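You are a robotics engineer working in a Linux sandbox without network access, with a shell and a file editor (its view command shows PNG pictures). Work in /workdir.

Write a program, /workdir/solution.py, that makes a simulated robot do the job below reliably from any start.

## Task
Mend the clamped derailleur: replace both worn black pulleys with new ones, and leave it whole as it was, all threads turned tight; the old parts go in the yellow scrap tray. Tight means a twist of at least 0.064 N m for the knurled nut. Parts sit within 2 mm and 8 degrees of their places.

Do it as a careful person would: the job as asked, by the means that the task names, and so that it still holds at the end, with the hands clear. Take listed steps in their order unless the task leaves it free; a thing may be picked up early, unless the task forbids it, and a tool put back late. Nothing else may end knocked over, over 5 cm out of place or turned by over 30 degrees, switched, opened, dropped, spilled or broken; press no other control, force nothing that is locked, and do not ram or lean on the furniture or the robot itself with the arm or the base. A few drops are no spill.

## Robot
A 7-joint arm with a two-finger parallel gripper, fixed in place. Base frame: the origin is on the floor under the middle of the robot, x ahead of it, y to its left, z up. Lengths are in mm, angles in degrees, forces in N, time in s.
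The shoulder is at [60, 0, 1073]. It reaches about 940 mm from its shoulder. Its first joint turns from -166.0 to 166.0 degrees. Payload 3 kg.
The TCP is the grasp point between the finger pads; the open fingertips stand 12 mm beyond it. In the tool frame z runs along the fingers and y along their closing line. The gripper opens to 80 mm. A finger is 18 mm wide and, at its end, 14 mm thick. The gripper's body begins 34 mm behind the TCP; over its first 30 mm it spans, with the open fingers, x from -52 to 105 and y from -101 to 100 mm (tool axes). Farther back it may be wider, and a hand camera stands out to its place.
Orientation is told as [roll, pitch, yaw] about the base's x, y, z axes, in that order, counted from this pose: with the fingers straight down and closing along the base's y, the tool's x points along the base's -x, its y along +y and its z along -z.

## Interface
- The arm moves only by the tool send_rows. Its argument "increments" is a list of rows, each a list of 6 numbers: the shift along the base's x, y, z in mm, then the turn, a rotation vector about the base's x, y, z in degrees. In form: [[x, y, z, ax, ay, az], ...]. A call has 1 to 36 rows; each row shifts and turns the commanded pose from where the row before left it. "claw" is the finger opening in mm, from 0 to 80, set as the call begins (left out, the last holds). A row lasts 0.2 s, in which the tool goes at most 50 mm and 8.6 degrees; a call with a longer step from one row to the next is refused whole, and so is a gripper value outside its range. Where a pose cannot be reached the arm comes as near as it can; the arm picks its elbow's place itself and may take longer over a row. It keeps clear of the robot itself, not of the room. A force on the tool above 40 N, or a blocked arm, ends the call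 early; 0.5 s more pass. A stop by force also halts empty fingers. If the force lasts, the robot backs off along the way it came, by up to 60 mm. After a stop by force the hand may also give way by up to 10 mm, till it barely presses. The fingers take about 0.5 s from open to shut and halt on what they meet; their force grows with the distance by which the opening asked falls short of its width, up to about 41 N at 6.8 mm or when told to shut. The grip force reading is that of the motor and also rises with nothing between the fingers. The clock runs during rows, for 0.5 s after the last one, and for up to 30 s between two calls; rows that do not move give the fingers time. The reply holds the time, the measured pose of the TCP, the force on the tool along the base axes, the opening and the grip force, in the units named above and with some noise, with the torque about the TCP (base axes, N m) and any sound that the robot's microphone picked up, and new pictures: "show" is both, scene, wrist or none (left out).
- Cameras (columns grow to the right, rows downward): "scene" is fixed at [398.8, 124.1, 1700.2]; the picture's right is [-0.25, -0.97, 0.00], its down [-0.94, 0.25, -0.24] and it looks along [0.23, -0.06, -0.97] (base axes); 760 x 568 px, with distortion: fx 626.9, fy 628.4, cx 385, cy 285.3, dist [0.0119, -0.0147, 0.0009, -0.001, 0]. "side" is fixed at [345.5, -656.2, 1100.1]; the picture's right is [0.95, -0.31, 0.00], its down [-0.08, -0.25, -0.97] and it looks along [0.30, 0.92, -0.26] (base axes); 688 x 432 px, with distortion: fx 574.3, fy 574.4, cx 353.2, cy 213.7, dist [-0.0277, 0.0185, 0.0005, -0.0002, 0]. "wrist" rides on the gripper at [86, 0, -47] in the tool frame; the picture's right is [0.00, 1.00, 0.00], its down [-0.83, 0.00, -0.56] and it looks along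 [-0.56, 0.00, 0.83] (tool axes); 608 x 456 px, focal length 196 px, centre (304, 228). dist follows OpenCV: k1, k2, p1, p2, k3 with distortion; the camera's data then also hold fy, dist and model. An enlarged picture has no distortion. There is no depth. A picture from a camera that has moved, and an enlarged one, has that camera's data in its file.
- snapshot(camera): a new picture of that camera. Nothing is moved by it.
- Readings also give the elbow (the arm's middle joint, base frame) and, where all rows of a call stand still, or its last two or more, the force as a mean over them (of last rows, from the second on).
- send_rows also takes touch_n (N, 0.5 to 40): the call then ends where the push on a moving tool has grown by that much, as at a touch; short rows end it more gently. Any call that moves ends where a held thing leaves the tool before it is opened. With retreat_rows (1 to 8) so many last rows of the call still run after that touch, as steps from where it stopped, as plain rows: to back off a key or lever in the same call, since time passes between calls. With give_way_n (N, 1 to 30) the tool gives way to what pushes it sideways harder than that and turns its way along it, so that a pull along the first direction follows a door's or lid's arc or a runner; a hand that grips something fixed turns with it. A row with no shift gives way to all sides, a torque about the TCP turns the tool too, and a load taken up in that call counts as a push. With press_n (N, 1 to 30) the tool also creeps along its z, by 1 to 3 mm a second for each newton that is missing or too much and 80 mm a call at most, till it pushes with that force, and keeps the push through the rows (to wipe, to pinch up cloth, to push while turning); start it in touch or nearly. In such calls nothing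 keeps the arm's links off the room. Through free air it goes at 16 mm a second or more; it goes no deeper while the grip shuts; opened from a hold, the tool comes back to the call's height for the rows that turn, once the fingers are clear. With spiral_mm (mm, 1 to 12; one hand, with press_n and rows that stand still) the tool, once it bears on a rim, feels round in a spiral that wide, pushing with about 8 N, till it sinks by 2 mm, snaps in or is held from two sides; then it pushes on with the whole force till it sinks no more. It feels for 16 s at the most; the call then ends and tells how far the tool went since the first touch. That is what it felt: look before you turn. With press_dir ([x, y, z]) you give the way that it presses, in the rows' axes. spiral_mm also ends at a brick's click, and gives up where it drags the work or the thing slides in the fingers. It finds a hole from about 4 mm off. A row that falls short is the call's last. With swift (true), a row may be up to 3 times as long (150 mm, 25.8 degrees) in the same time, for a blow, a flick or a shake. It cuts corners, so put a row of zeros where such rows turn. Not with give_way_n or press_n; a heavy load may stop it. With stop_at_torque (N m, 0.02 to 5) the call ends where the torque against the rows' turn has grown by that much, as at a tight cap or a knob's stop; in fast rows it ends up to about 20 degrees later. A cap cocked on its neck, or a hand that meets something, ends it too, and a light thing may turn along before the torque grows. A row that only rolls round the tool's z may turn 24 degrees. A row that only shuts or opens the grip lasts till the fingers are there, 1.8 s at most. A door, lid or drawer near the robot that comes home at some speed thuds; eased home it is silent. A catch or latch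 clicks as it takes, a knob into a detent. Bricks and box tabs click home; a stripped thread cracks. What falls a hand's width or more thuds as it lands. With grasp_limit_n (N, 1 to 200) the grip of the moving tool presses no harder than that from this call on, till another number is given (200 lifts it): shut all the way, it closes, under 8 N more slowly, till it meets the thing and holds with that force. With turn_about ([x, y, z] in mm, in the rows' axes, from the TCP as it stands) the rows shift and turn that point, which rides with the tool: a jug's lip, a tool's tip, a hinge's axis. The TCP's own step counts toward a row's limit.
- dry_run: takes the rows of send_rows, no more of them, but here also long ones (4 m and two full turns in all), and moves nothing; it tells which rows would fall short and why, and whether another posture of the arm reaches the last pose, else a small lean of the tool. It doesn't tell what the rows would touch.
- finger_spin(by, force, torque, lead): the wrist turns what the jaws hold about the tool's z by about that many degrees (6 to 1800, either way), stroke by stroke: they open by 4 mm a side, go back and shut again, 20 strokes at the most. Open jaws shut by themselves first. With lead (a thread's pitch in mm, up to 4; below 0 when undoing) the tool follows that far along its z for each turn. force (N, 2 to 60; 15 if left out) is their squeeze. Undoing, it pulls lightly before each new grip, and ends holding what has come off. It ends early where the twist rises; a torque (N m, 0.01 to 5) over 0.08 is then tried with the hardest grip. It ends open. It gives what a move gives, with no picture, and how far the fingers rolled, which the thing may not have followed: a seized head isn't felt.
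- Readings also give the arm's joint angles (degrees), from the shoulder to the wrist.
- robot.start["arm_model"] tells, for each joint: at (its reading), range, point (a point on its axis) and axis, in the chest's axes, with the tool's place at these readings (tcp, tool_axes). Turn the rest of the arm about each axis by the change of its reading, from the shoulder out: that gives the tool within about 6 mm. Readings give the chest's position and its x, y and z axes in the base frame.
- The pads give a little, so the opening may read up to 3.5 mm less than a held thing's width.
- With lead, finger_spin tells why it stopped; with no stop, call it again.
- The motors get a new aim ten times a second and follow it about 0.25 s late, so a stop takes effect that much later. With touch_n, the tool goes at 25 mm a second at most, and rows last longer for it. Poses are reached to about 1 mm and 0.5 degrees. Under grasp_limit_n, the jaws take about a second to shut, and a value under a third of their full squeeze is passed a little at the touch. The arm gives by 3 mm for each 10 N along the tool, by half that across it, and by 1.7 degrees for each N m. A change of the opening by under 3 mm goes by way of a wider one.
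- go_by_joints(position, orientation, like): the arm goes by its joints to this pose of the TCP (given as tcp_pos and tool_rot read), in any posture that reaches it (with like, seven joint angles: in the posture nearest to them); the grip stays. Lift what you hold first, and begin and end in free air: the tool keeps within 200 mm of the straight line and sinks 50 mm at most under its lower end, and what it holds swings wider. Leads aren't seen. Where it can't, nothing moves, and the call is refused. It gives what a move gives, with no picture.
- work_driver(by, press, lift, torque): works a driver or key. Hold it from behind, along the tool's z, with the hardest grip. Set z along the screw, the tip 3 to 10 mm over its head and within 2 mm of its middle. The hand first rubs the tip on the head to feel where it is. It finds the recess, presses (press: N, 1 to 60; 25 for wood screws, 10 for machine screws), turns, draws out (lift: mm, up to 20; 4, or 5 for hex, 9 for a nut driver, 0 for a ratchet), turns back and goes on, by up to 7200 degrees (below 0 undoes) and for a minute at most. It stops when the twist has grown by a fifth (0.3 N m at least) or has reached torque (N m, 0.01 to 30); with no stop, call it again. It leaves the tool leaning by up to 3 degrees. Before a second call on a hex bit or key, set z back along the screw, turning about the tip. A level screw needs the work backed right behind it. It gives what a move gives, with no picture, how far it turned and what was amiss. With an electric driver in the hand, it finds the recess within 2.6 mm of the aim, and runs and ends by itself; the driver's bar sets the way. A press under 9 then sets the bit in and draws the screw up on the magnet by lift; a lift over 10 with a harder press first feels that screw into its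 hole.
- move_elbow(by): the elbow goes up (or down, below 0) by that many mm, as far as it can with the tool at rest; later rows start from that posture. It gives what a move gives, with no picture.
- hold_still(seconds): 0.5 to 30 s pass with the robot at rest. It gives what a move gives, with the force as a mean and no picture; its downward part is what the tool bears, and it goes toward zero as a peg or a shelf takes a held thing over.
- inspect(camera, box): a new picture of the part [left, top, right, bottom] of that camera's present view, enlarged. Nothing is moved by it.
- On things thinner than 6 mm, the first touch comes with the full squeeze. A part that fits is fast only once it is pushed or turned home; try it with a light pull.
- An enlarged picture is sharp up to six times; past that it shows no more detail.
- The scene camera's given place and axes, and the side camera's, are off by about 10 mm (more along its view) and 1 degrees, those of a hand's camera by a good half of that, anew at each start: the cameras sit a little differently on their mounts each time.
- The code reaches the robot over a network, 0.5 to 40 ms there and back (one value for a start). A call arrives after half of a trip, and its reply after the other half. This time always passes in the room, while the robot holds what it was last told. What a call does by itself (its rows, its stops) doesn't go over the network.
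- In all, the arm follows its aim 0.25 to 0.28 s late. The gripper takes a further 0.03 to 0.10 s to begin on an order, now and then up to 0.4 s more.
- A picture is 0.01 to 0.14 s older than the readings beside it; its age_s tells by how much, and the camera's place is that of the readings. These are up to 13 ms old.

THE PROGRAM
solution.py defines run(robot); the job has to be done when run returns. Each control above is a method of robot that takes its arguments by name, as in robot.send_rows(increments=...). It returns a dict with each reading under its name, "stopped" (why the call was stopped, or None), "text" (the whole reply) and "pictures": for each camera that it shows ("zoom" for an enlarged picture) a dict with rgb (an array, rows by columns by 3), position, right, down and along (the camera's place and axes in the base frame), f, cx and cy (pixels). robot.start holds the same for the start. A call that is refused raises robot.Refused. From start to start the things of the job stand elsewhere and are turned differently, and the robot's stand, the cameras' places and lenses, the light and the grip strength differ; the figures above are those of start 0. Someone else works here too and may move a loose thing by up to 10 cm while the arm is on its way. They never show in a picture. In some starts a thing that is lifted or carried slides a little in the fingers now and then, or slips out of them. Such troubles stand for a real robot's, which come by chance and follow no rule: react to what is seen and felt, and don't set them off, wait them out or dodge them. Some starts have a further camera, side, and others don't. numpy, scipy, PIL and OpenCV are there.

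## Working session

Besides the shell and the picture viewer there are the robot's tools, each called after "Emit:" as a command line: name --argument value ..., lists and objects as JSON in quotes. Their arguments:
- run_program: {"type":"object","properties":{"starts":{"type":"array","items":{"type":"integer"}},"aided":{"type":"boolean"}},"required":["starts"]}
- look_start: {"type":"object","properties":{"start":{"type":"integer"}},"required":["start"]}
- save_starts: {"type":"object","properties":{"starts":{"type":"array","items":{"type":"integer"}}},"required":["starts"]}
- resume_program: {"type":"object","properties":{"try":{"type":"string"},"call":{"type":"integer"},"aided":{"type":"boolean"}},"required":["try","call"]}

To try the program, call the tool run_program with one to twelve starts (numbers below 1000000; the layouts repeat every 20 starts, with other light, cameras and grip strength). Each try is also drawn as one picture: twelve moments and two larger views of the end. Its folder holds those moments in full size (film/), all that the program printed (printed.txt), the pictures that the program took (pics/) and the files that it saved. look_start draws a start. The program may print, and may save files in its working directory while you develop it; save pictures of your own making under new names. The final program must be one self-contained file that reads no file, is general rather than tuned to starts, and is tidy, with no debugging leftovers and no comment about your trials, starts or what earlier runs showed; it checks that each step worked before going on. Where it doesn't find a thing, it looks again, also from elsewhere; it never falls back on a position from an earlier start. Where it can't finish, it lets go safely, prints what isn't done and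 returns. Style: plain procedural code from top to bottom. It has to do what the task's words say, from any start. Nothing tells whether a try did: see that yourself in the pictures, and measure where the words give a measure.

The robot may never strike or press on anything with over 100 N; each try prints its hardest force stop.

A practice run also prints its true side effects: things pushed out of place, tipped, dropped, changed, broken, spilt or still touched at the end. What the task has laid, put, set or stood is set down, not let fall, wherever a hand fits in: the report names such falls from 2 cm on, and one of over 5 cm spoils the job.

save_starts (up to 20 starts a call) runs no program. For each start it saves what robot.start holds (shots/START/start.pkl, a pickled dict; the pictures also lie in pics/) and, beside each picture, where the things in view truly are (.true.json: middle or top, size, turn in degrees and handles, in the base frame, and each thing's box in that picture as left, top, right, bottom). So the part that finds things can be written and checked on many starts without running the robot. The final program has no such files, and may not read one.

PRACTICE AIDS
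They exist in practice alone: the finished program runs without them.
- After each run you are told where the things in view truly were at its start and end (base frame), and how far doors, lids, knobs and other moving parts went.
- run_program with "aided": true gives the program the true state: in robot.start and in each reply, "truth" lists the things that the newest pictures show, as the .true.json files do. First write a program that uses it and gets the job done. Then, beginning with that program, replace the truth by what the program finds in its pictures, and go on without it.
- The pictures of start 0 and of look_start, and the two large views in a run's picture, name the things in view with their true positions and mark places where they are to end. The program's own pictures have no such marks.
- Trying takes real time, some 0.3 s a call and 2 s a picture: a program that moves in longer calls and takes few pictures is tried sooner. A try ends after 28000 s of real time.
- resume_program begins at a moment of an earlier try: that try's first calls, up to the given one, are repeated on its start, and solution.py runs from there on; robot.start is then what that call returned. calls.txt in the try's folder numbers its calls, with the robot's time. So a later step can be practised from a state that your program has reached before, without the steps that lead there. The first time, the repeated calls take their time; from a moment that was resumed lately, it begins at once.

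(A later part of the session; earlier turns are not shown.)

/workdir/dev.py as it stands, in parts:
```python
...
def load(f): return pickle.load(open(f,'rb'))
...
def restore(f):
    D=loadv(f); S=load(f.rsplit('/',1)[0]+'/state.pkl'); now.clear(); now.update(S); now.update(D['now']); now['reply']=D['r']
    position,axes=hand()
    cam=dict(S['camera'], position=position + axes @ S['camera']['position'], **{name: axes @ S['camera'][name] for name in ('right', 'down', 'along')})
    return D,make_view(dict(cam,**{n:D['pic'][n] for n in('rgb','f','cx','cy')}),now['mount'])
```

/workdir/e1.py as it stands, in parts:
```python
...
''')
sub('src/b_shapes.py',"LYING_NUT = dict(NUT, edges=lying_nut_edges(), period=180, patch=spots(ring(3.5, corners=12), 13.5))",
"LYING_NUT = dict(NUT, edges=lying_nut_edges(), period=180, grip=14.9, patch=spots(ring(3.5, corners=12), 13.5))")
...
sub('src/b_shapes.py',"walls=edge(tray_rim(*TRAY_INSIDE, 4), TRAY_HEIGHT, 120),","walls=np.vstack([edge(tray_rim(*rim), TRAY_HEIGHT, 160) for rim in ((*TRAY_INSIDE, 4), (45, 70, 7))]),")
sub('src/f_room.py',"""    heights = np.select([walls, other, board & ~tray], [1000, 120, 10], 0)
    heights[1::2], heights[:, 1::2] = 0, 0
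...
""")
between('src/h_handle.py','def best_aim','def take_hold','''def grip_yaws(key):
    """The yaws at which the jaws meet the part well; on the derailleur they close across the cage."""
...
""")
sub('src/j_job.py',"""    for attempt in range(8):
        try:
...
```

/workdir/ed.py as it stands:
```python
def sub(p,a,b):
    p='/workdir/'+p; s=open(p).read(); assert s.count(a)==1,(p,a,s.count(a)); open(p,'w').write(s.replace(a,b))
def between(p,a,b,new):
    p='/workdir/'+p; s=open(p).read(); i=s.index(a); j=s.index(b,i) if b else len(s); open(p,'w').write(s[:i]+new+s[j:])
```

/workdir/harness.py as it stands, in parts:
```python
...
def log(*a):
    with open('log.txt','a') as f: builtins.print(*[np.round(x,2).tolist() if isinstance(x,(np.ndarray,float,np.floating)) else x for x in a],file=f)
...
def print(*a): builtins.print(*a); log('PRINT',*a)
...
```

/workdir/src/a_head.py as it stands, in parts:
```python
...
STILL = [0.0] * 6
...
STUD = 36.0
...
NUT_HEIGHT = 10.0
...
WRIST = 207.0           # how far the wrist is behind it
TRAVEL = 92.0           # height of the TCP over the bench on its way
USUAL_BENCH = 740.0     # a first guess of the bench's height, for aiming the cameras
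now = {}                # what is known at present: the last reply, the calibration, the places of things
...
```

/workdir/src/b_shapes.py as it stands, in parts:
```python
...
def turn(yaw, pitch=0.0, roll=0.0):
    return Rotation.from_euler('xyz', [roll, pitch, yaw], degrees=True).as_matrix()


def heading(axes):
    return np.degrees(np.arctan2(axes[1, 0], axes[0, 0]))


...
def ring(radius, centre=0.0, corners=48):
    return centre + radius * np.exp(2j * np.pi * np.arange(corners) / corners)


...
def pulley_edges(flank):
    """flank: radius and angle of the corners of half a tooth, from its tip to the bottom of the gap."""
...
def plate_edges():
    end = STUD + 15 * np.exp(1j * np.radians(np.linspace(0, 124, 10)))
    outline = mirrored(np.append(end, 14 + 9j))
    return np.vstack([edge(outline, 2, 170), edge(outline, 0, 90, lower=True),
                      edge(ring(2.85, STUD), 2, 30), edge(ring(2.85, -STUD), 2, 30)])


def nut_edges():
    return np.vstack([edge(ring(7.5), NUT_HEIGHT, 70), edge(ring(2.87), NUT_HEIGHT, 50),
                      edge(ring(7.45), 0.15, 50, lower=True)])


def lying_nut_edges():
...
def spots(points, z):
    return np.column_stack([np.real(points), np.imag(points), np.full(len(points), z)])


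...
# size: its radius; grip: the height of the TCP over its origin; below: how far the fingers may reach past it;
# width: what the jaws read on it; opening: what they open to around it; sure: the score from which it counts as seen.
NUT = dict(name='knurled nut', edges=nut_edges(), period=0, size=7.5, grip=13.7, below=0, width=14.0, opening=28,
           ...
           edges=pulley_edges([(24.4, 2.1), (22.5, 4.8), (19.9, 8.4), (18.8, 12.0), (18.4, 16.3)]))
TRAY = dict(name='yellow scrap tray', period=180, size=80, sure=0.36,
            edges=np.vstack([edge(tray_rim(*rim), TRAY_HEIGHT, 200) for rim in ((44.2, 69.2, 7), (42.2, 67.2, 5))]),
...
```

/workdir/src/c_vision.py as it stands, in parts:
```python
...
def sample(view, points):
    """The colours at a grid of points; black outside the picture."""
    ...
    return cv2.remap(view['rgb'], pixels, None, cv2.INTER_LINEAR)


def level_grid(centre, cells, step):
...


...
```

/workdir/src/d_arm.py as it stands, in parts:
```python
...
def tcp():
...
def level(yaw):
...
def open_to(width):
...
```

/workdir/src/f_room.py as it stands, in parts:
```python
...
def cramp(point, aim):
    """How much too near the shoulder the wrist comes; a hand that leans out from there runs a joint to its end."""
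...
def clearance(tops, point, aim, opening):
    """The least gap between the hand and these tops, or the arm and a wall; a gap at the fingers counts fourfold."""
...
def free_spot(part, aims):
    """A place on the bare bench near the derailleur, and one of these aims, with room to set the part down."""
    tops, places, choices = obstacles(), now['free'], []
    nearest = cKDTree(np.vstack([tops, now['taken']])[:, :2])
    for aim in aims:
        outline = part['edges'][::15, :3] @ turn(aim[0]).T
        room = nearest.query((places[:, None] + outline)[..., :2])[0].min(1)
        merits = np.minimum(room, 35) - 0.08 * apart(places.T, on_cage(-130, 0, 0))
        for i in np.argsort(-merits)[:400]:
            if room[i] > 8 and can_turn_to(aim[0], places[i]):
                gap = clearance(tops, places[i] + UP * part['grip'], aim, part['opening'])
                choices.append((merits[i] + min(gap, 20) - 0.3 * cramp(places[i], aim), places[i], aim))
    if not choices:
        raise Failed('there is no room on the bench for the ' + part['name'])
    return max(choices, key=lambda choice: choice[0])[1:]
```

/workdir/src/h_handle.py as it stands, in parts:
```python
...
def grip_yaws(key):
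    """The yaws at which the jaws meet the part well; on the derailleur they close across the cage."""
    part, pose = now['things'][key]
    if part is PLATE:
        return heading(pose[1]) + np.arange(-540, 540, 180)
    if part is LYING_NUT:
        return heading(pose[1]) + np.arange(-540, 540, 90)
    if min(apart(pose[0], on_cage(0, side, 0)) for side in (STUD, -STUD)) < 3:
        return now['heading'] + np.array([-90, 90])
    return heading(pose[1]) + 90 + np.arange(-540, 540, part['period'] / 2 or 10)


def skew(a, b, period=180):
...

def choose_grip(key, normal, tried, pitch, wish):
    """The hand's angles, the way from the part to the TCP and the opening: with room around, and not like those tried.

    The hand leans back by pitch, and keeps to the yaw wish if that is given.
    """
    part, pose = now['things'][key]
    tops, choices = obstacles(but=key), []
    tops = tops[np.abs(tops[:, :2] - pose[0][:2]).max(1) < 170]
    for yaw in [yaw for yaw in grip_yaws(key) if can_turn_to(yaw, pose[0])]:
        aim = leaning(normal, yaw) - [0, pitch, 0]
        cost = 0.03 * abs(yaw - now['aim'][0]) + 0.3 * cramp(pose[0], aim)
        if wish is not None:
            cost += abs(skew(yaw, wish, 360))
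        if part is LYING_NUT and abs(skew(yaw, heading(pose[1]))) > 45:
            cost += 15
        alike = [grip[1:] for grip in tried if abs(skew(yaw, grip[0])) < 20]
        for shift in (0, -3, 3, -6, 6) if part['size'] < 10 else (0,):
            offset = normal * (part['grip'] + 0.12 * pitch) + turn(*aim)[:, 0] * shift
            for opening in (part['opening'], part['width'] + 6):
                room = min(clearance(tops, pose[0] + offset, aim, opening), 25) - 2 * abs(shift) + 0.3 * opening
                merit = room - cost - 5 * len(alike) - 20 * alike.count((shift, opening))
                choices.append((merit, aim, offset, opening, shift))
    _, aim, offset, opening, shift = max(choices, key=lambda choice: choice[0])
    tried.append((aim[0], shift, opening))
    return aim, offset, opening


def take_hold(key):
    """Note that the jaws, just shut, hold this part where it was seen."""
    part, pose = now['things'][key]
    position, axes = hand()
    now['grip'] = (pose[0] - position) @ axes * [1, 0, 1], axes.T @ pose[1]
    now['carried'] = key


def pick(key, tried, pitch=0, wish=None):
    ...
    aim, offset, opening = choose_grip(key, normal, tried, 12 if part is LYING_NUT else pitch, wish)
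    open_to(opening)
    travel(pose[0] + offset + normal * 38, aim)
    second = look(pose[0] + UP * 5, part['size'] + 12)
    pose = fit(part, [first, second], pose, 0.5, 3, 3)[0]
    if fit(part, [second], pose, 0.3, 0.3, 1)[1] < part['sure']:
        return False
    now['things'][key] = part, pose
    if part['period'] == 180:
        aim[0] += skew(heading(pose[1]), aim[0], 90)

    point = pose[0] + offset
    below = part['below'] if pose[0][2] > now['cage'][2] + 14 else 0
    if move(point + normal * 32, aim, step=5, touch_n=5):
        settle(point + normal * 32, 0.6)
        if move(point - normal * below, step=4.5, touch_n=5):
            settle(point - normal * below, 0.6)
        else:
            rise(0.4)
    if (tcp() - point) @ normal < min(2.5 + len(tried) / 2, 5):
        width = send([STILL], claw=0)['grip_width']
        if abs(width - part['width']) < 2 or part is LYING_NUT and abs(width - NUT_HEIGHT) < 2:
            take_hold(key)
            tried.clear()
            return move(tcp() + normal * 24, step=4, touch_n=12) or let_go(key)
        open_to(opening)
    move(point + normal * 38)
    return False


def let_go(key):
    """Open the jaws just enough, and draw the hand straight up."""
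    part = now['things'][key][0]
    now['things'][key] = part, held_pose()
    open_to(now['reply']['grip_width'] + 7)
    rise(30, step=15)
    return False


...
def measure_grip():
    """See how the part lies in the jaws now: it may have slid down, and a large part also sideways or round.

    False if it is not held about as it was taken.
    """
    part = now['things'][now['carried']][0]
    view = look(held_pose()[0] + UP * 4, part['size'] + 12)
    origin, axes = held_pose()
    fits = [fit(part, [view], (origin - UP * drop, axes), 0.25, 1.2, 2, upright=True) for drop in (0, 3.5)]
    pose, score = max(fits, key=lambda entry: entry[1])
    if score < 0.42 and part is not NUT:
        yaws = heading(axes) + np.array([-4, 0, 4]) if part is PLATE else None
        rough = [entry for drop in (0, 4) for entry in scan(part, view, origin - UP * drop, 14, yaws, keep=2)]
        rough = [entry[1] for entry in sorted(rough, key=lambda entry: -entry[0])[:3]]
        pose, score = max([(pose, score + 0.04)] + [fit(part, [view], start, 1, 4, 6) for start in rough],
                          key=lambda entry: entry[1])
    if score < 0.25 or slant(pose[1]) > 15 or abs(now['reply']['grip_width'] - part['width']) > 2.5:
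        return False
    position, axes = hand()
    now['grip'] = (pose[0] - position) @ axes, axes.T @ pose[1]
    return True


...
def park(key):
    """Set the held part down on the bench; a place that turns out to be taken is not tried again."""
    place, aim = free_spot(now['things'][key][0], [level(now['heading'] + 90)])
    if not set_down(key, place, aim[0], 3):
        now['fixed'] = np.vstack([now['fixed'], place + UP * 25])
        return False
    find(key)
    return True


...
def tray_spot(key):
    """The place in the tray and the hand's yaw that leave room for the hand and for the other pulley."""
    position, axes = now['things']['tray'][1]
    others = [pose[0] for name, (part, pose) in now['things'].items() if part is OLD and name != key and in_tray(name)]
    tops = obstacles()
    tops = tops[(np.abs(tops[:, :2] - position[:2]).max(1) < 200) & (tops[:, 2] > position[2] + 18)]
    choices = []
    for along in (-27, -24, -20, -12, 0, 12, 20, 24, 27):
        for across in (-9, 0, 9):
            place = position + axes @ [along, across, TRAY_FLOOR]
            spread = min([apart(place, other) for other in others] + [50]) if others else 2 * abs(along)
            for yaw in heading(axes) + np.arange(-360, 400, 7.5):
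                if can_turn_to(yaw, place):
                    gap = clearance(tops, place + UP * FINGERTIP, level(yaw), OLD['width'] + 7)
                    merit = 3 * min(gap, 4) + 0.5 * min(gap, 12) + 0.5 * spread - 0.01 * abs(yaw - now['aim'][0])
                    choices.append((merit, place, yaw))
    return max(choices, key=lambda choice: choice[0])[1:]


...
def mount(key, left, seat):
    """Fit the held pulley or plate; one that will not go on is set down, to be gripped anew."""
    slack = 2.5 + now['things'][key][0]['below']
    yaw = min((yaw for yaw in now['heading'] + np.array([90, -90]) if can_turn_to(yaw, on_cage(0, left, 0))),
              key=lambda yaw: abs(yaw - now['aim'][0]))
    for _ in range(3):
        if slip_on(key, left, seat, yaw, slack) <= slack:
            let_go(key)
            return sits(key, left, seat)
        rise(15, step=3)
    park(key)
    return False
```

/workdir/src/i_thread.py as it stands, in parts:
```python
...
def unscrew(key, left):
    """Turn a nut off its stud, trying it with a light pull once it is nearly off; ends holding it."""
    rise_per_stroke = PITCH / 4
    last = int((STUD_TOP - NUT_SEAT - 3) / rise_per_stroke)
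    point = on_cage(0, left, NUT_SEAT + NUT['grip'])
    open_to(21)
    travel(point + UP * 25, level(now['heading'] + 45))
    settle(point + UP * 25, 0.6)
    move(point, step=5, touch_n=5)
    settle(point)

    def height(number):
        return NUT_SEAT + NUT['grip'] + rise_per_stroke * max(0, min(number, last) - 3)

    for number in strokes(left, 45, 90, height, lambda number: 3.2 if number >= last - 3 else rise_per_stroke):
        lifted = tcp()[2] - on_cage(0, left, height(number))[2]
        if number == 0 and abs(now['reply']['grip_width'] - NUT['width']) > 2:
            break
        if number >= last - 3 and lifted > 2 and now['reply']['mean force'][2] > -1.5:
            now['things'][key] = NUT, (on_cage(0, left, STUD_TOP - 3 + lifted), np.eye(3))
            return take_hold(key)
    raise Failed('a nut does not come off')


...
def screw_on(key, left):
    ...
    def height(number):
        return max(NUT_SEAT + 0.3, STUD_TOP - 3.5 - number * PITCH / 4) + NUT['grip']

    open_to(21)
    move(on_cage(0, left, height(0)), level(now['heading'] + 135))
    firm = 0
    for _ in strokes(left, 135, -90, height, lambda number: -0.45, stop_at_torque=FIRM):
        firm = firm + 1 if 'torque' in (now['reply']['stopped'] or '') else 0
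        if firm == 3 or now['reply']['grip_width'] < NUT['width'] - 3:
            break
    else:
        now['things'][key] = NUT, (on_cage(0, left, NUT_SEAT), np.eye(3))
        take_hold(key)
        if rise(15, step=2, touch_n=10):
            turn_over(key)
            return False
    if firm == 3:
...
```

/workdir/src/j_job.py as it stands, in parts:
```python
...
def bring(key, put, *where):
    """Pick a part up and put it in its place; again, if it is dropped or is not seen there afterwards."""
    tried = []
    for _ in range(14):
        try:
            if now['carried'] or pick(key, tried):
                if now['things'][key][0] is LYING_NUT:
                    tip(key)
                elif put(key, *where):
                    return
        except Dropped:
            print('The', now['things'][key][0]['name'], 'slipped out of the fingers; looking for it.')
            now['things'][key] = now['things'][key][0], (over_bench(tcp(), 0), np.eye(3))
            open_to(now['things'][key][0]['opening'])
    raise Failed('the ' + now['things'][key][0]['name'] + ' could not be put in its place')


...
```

View /workdir/runs/025_start43/film.png

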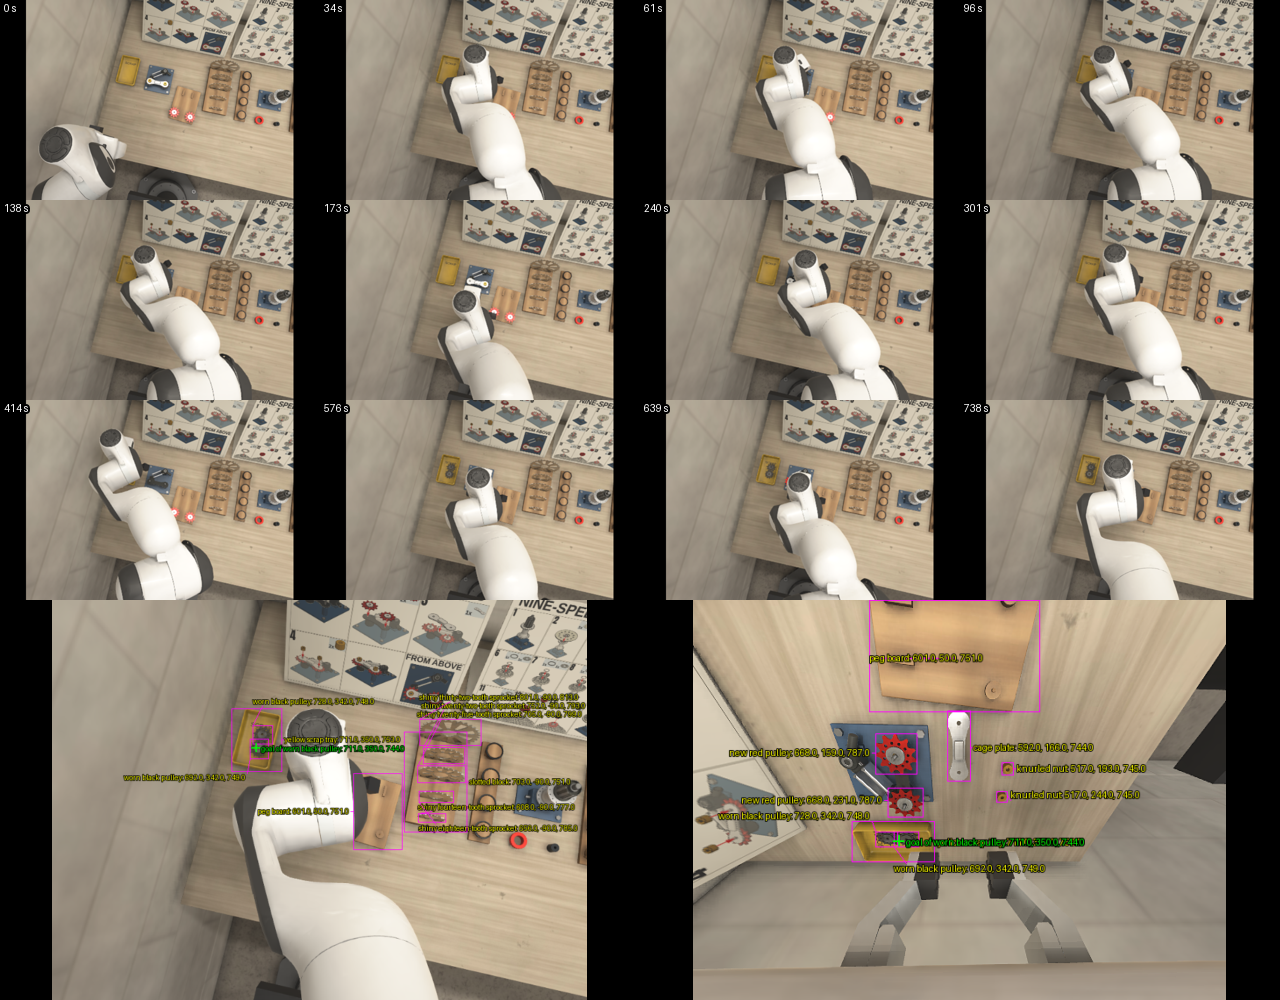

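```bash
cd /workdir && cat t31.py; grep -E "PIC" runs/025_start43/log.txt | awk '{n=substr($1,2)+0; if(n>=415 && n<=460) print}'; python3 -c "
import pickle
v=pickle.load(open('runs/025_start43/v0441.pkl','rb'))
for t in v['truth']: print(t)
" | cut -c1-250; sed -n '/^#41[89]/,/^#43[0-9]/p' runs/025_start43/log.txt | cut -c1-200 | head -30
```

```text
from dev import *
ims=[]
for f in sys.argv[1:]:
    D=loadv(f'runs/{f}.pkl'); ims.append(D['pic']['rgb']); print(f,D['who'],D['r']['tcp_pos'],D['r']['tool_rot'])
sheet(ims,3,'pics/s31.png',0.85)
#429 find/look_closely/look PIC
#433 pick/find/look PIC
#436 find/look_closely/look PIC
#441 bring/pick/look PIC
#453 find/look_closely/look PIC
#458 bring/pick/look PIC
{'name': 'cage plate', 'centre': [592.0, 166.0, 744.0], 'size': [102.0, 30.0, 8.0], 'yaw': -89.0, 'tilt': 0, 'foot_top_z': [740.0, 748.0]}
{'name': 'new red pulley', 'centre': [668.0, 159.0, 787.0], 'size': [49.0, 49.0, 8.0], 'yaw': -180.0, 'tilt': 0, 'foot_top_z': [783.0, 791.0]}
{'name': 'new red pulley', 'centre': [668.0, 231.0, 787.0], 'size': [49.0, 49.0, 8.0], 'yaw': -100.0, 'tilt': 0, 'foot_top_z': [783.0, 791.0]}
{'name': 'knurled nut', 'centre': [517.0, 193.0, 745.0], 'size': [15.0, 15.0, 10.0], 'yaw': -123.0, 'tilt': 0, 'foot_top_z': [740.0, 750.0]}
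{'name': 'knurled nut', 'centre': [517.0, 244.0, 745.0], 'size': [15.0, 15.0, 10.0], 'yaw': -123.0, 'tilt': 0, 'foot_top_z': [740.0, 750.0]}
{'name': 'worn black pulley', 'centre': [728.0, 342.0, 748.0], 'size': [49.0, 49.0, 8.0], 'yaw': -90.0, 'tilt': 0, 'foot_top_z': [744.0, 752.0]}
{'name': 'worn black pulley', 'centre': [692.0, 342.0, 749.0], 'size': [49.0, 49.0, 8.0], 'yaw': -85.0, 'tilt': 7, 'foot_top_z': [742.0, 757.0]}
{'name': 'yellow scrap tray', 'top': [711.0, 350.0, 744.0], 'size': [82.0, 132.0], 'yaw': -90.0}
{'name': 'peg board', 'centre': [601.0, 50.0, 751.0], 'size': [116.0, 160.0, 23.0], 'yaw': -95.0, 'tilt': 0, 'foot_top_z': [740.0, 763.0]}
{'name': 'yellow scrap tray', 'centre': [711.0, 350.0, 753.0], 'size': [90.0, 140.0, 26.0], 'yaw': -90.0, 'tilt': 0, 'foot_top_z': [740.0, 766.0]}
{'name': 'shiny fourteen-tooth sprocket', 'centre': [608.0, -90.0, 777.0], 'size': [61.0, 61.0, 2.0], 'yaw': -90.0, 'tilt': 88, 'foot_top_z': [746.0, 807.0]}
{'name': 'shiny eighteen-tooth sprocket', 'centre': [656.0, -90.0, 785.0], 'size': [77.0, 77.0, 2.0], 'yaw': -90.0, 'tilt': 88, 'foot_top_z': [746.0, 823.0]}
{'name': 'shiny twenty-five-tooth sprocket', 'centre': [705.0, -90.0, 799.0], 'size': [105.0, 105.0, 2.0], 'yaw': -90.0, 'tilt': 88, 'foot_top_z': [746.0, 851.0]}
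{'name': 'slotted block', 'centre': [703.0, -90.0, 751.0], 'size': [110.0, 224.0, 22.0], 'yaw': -90.0, 'tilt': 0, 'foot_top_z': [740.0, 762.0]}
{'name': 'shiny twenty-two-tooth sprocket', 'centre': [752.0, -90.0, 793.0], 'size': [93.0, 93.0, 2.0], 'yaw': -90.0, 'tilt': 88, 'foot_top_z': [746.0, 839.0]}
{'name': 'shiny thirty-two-tooth sprocket', 'centre': [801.0, -90.0, 813.0], 'size': [134.0, 134.0, 2.0], 'yaw': -90.0, 'tilt': 88, 'foot_top_z': [746.0, 880.0]}
#418 pick/settle/move 551.0 471.5 125.9 755.9 r -0.3 -0.2 91.5 F -0.2 0.5 -0.1 Mz -0.04 w 19.2 g 0.1 j2 24/-30 | 0.71 -0.06 0.11
#419 pick/settle/move 551.7 472.9 126.2 755.6 r 0.2 -0.1 92.0 F 0.7 -0.2 -0.1 Mz 0.01 w 19.2 g 0.0 j2 24/-34 | 0.63 0.18 0.03
#420 pick/settle/move 552.4 472.7 125.9 755.5 r 0.2 -0.1 92.0 F 0.1 0.0 0.0 Mz 0.0 w 19.2 g 0.1 j2 24/-34 | -0.49 -0.06 0.27
#421 bring/pick 553.3 472.6 125.9 755.5 r -0.3 -0.2 92.0 F -0.11 0.21 0.11 Mz -0.01 w 12.8 g 42.1 j2 24/-29 | 0.0 0.0 0.0
#422 bring/pick/move 555.3 472.7 124.2 778.8 r 0.1 0.4 91.5 F 0.7 -0.1 -0.6 Mz -0.03 w 12.8 g 42.3 j2 20/-30 | 0.0 0.0 24.0
#423 travel/rise/move 556.7 471.3 125.2 834.7 r 0.0 -0.1 91.9 F -0.1 0.7 0.2 Mz 0.01 w 12.8 g 42.1 j2 9/-19 | 0.0 0.0 53.31
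#424 slip_on/travel/move 559.6 668.2 196.3 832.1 r 0.2 0.0 89.9 F 0.2 0.1 -0.2 Mz 0.0 w 0.0 g 32.6 j2 36/-40 stopped in row 9: the held thing left the tool | 196.5 69.89 -2.59
PRINT The cage plate slipped out of the fingers; looking for it.
#425 bring/open_to 560.5 668.2 196.3 832.1 r 0.2 0.0 89.9 F -0.05 -0.16 0.12 Mz 0.02 w 27.9 g 0.0 j2 36/-40 | 0.0 0.0 0.0
#426 travel/rise/move 561.2 667.9 196.2 842.4 r 0.2 0.0 89.9 F 0.1 0.4 0.4 Mz 0.0 w 27.9 g 0.0 j2 34/-39 | 0.0 0.0 10.01
#427 hover/travel/move 562.1 667.9 196.2 842.5 r -0.3 -0.1 90.4 F 0.1 0.5 -1.0 Mz 0.03 w 27.9 g 0.0 j2 34/-42 | 0.3 0.1 -0.29
#428 find/look_closely/look 562.8 668.0 196.2 842.6 r -0.3 -0.1 90.4 F -0.2 -0.4 0.51 Mz -0.01 w 27.9 g 0.1 j2 34/-42 | 0.0 0.0 0.0
#429 find/look_closely/look PIC
    fit cage plate 1 [655.63, 208.64, 747.57] yaw 109.55 slant 4.26 score 0.3 TRUE [592.0, 166.0, 744.0] yaw -89.0 tilt 0
    fit cage plate 1 [669.11, 196.17, 733.63] yaw 92.0 slant 9.62 score 0.18 TRUE [592.0, 166.0, 744.0] yaw -89.0 tilt 0
#430 travel/rise/move 565.5 668.3 197.8 928.1 r 0.1 -0.1 89.9 F -0.4 -0.2 0.2 Mz 0.0 w 27.9 g 0.1 j2 26/-34 | 0.0 0.0 87.51
```

```bash
cd /workdir && python3 t31.py 025_start43/v0433 025_start43/v0436 025_start43/v0441 && cat dev.py
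```

```text
025_start43/v0433 pick/find/look [668.1, 196.1, 930.0] [0.1, -0.1, 89.9]
025_start43/v0436 find/look_closely/look [592.6, 164.7, 845.8] [0.0, 0.4, 90.5]
025_start43/v0441 bring/pick/look [591.9, 165.6, 793.7] [0.0, -0.1, 91.4]
import pickle,glob,time,json,sys
from PIL import Image
src=''.join(open(f).read() for f in sorted(glob.glob('/workdir/src/[a-y]_*.py')))
exec(compile(src,'src','exec'))
def load(f): return pickle.load(open(f,'rb'))
def overlay(view,part,pose,col=(0,255,0),im=None):
    im=view['rgb'].copy() if im is None else im
    e=facing(part['edges'],pose,view)
    for u,v in project(view,e[:,:3]@pose[1].T+pose[0]):
        cv2.circle(im,(int(round(u*4)),int(round(v*4))),4,col,-1,cv2.LINE_AA,2)
    return im
def sheet(ims,cols,name,scale=1):
    ims=[cv2.resize(i,(int(608*scale),int(456*scale)),interpolation=cv2.INTER_AREA) for i in ims]
    while len(ims)%cols: ims.append(0*ims[0])
    Image.fromarray(np.vstack([np.hstack(ims[i:i+cols]) for i in range(0,len(ims),cols)])).save(name)
def eul(R): return Rotation.from_matrix(R).as_euler('xyz',degrees=True).round(1)
np.set_printoptions(suppress=True,linewidth=200)
def loadv(f):
    D=load(f); D['pic']['rgb']=cv2.imdecode(D['pic']['rgb'],cv2.IMREAD_UNCHANGED); return D
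def restore(f):
    D=loadv(f); S=load(f.rsplit('/',1)[0]+'/state.pkl'); now.clear(); now.update(S); now.update(D['now']); now['reply']=D['r']
    position,axes=hand()
    cam=dict(S['camera'], position=position + axes @ S['camera']['position'], **{name: axes @ S['camera'][name] for name in ('right', 'down', 'along')})
    return D,make_view(dict(cam,**{n:D['pic'][n] for n in('rgb','f','cx','cy')}),now['mount'])
```

View /workdir/pics/s31.png

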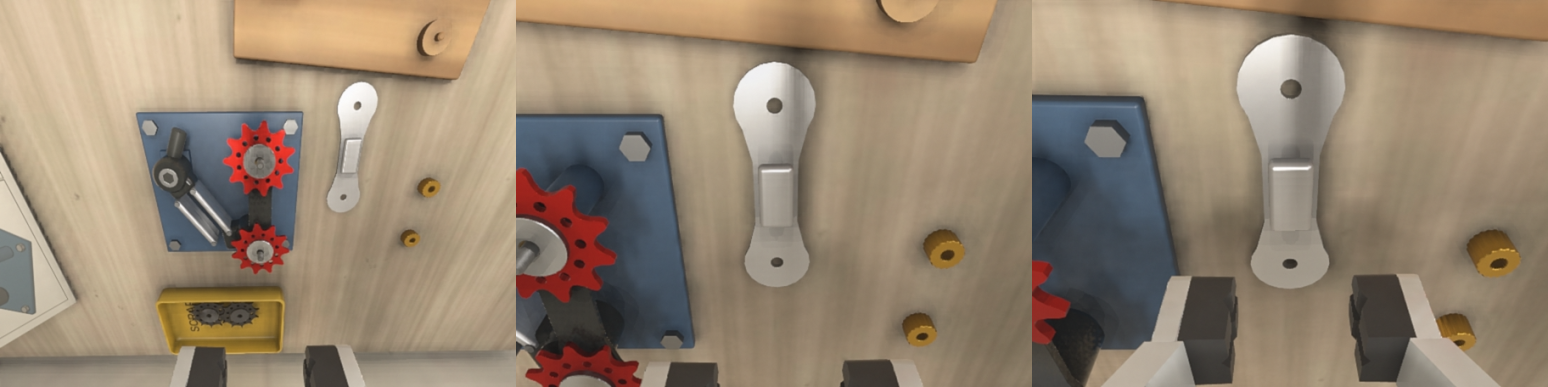

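```bash
cd /workdir && cat > t32.py <<'E'
from dev import *
D,view=restore('runs/025_start43/v0441.pkl')
pose=(np.array([591.69,166.15,740.1]),turn(91.56))
g=level_grid(np.array([0,0,8.0]),250,0.1)@pose[1].T+pose[0]
im=sample(view,g)
for x in (-14,14): cv2.line(im,(250+x*10,100),(250+x*10,170),(255,0,0),1)
for y in (-6.5,6.5): cv2.line(im,(30,int(250+y*10)),(90,int(250+y*10)),(255,0,0),1)
Image.fromarray(im).save('pics/s32.png')
E
python3 t32.py; grep -h "fit new red pulley 2" runs/025_start47/log.txt | cut -c1-160
```

```text
    fit new red pulley 2 [569.66, 84.64, 758.62] yaw 20.28 slant 0.49 score 0.7 TRUE [570.0, 84.0, 762.0] yaw -94.0 tilt 0
    fit new red pulley 2 [617.64, 231.21, 782.39] yaw 13.26 slant 0.92 score 0.66 TRUE [618.0, 231.0, 787.0] yaw -102.0 tilt 0
    fit new red pulley 2 [563.49, 8.78, 758.9] yaw 20.28 slant 0.44 score 0.66 TRUE [564.0, 8.0, 762.0] yaw -94.0 tilt 0
    fit new red pulley 2 [594.13, 40.65, 751.28] yaw 17.27 slant 0.3 score 0.37 TRUE [624.0, 31.0, 754.0] yaw -98.0 tilt 0
    fit new red pulley 2 [623.37, 31.72, 751.0] yaw 16.7 slant 0.4 score 0.72 TRUE [624.0, 31.0, 754.0] yaw -98.0 tilt 0
    fit new red pulley 2 [618.03, 158.91, 782.25] yaw 16.43 slant 0.99 score 0.66 TRUE [618.0, 159.0, 787.0] yaw -98.0 tilt 0
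```

View /workdir/pics/s32.png

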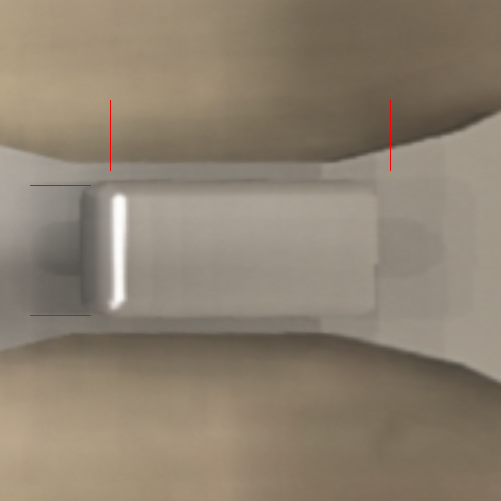

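```bash
cd /workdir && cp -r src bak/src_$(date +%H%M) && grep -n "'width'\]\|'opening'\]\|width=\|opening=" src/*.py | grep -v grip_width | cut -c1-170; python3 - <<'E'
from ed import sub,between
between('src/b_shapes.py','# width: what the jaws','TRAY = dict','''# widths: what the jaws read on it, and on its ends if it is long; sure: the score from which it counts as seen.
NUT = dict(name='knurled nut', edges=nut_edges(), period=0, size=7.5, grip=13.7, below=0, widths=[14.0],
           sure=0.36, patch=spots(ring(5.2, corners=12), NUT_HEIGHT), colour=((-0.2, 0.5), (0.25, 3.0)))
LYING_NUT = dict(NUT, edges=lying_nut_edges(), period=180, widths=[14.0, NUT_HEIGHT], sure=0.29,
                 patch=spots(ring(3.5, corners=12), 13.5))
PLATE = dict(name='cage plate', edges=plate_edges(), period=180, size=51, grip=15.4, below=0, widths=[12.8, 24.8],
             sure=0.36, patch=spots(np.append(ring(11, STUD, 8), ring(11, -STUD, 8)), 2),
             colour=((-0.3, 0.12), (-0.45, 0.1)))
OLD = dict(name='worn black pulley', period=360 / 11, size=24.5, grip=12.8, below=3.5, widths=[47.7],
           edges=pulley_edges([(24.4, 0.1), (20.6, 3.0), (18.9, 6.3), (18.2, 16.3)]),
           sure=0.36, patch=spots(ring(17, corners=11), 5.5), colour=((-0.3, 0.3), (-0.45, 0.4)))
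NEW = dict(OLD, name='new red pulley', colour=((0.35, 3.0), (-0.8, 0.6)),
           edges=pulley_edges([(24.4, 2.1), (22.5, 4.8), (19.9, 8.4), (18.8, 12.0), (18.4, 16.3)]))
''')
sub('src/a_head.py','''TRAVEL = 92.0 ''','''PLAY = 14.0             # how much wider than a part the jaws open, where there is room
TRAVEL = 92.0 ''')
sub('src/f_room.py','''outline = part['edges'][::15, :3] @ turn(aim[0]).T''','''outline = part['edges'][::15, :3] @ turn(aim[0] + heading(now['grip'][1])).T''')
sub('src/f_room.py','''aim, part['opening'])''','''aim, part['widths'][0] + PLAY)''')
sub('src/h_handle.py','''    if part is PLATE:
        return heading(pose[1]) + np.arange(-540, 540, 180)
    if part is LYING_NUT:
        return heading(pose[1]) + np.arange(-540, 540, 90)
''','''    if part['period'] == 180:
        return heading(pose[1]) + np.arange(-540, 540, 90)
''')
sub('src/h_handle.py','''def choose_grip(''','''def by_ends(part, yaw):
    """Whether jaws that are turned by yaw against a long part meet its ends."""
    return bool(part['period'] == 180 and abs(skew(yaw, 0)) > 45)


def jaws_fit(part, within):
    return any(abs(now['reply']['grip_width'] - width) < within for width in part['widths'])


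def choose_grip(''')
between('src/h_handle.py','''        cost = 0.03 * abs''','''def take_hold''','''        ends = by_ends(part, yaw - heading(pose[1]))
        cost = 0.03 * abs(yaw - now['aim'][0]) + 0.3 * cramp(pose[0], aim) + 18 * ends
        if wish is not None:
            cost += abs(skew(yaw, wish, 360))
        alike = [grip[1:] for grip in tried if abs(skew(yaw, grip[0])) < 20]
        for shift in (0, -3, 3, -6, 6) if part['size'] < 10 else (0,):
            offset = normal * (part['grip'] + 0.12 * pitch) + turn(*aim)[:, 0] * shift
            for play in (PLAY, 6):
                opening = part['widths'][ends] + play
                room = min(clearance(tops, pose[0] + offset, aim, opening), 25) - 2 * abs(shift) + 0.3 * play
                merit = room - cost - 5 * len(alike) - 20 * alike.count((shift, opening))
                choices.append((merit, aim, offset, opening, shift))
    _, aim, offset, opening, shift = max(choices, key=lambda choice: choice[0])
    tried.append((aim[0], shift, opening))
    return aim, offset, opening


''')
sub('src/h_handle.py','''        width = send([STILL], claw=0)['grip_width']
        if abs(width - part['width']) < 2 or part is LYING_NUT and abs(width - NUT_HEIGHT) < 2:
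''','''        send([STILL], claw=0)
        if jaws_fit(part, 2):
''')
sub('src/h_handle.py','''abs(now['reply']['grip_width'] - part['width']) > 2.5:''','''not jaws_fit(part, 2.5):''')
sub('src/h_handle.py','''    place, aim = free_spot(now['things'][key][0], [level(now['heading'] + 90)])
''','''    part = now['things'][key][0]
    place, aim = free_spot(part, [level(now['heading'] + (0 if by_ends(part, heading(now['grip'][1])) else 90))])
''')
sub('src/h_handle.py','''OLD['width'] + 7''','''OLD['widths'][0] + 7''')
sub('src/h_handle.py','''    """Fit the held pulley or plate; one that will not go on is set down, to be gripped anew."""
    slack = 2.5 + now['things'][key][0]['below']
''','''    """Fit the held pulley or plate; one that is held by its ends or will not go on is set down, to be gripped anew."""
    part = now['things'][key][0]
    slack = 2.5 + part['below']
''')
sub('src/h_handle.py','''    for _ in range(3):
        if slip_on''','''    for _ in range(0 if by_ends(part, heading(now['grip'][1])) else 3):
        if slip_on''')
sub('src/i_thread.py','''abs(now['reply']['grip_width'] - NUT['width']) > 2:''','''not jaws_fit(NUT, 2):''')
sub('src/i_thread.py','''now['reply']['grip_width'] < NUT['width'] - 3:''','''not jaws_fit(NUT, 3):''')
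sub('src/j_job.py','''open_to(now['things'][key][0]['opening'])''','''open_to(now['things'][key][0]['widths'][0] + PLAY)''')
E
grep -n "'width'\]\|'opening'\]" src/*.py
cp src/z_test.py bak/z_flip.py
cat > src/z_test.py <<'E'
import traceback as _tb
_send0=send; _bring0=bring; _fuse=[None]; _rng=[None]
def bring(key,put,*where):
    if _rng[0] is None: _rng[0]=np.random.default_rng(int(now['robot'].start['pictures']['wrist']['rgb'].sum())+SEED)
    far=300 if put is not park else 230
    _fuse[0]=_rng[0].uniform(20,far) if _rng[0].random()<CHANCE[now['things'][key][0]['name']] else None
    try: return _bring0(key,put,*where)
    finally: _fuse[0]=None
def send(rows,**options):
    rows=np.asarray(rows,float)
    if _fuse[0] is not None and now['carried'] and 'travel' in [x.name for x in _tb.extract_stack()]:
        run=np.cumsum(np.linalg.norm(rows[:,:3],axis=1)); r=_rng[0]
        if run[-1]>_fuse[0]:
            k=int(np.searchsorted(run,_fuse[0])); _fuse[0]=None
            part=rows[k]*r.random(); rows=np.vstack([rows[:k],part,rows[k]-part,rows[k+1:]]); k+=1
            _send0(rows[:k],**options)
            a=r.uniform(0,2*np.pi); t=np.array([0,0,0,np.cos(a),np.sin(a),0])*r.choice([0,3,6])*(tcp()[2]>now['cage'][2]+85)
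            key=now['carried']; now['carried']=None
            log('PRINT FORCED',key,'at',((tcp()-now['cage'])@turn(now['heading'])).round(),'tilt',np.linalg.norm(t)*3)
            if t.any(): _send0([t]*3)
            _send0([STILL]*2,claw=now['reply']['grip_width']+10)
            if t.any(): _send0([-t]*3)
            now['carried']=key
            return _send0(np.vstack([rows[k:][:34],STILL,STILL]),claw=0)
        _fuse[0]-=run[-1]
    return _send0(rows,**options)
SEED=0
CHANCE={'knurled nut':0.4,'cage plate':1,'worn black pulley':0.7,'new red pulley':0.7}
E
./build.sh test
```

```text
src/b_shapes.py:83:NUT = dict(name='knurled nut', edges=nut_edges(), period=0, size=7.5, grip=13.7, below=0, width=14.0, opening=28,
src/b_shapes.py:86:PLATE = dict(name='cage plate', edges=plate_edges(), period=180, size=51, grip=15.4, below=0, width=12.8, opening=28,
src/b_shapes.py:89:OLD = dict(name='worn black pulley', period=360 / 11, size=24.5, grip=12.8, below=3.5, width=47.7, opening=60,
src/f_room.py:157:                gap = clearance(tops, places[i] + UP * part['grip'], aim, part['opening'])
src/h_handle.py:43:            for opening in (part['opening'], part['width'] + 6):
src/h_handle.py:86:        if abs(width - part['width']) < 2 or part is LYING_NUT and abs(width - NUT_HEIGHT) < 2:
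src/h_handle.py:211:                    gap = clearance(tops, place + UP * FINGERTIP, level(yaw), OLD['width'] + 7)
src/j_job.py:16:            open_to(now['things'][key][0]['opening'])
1287 solution.py
```

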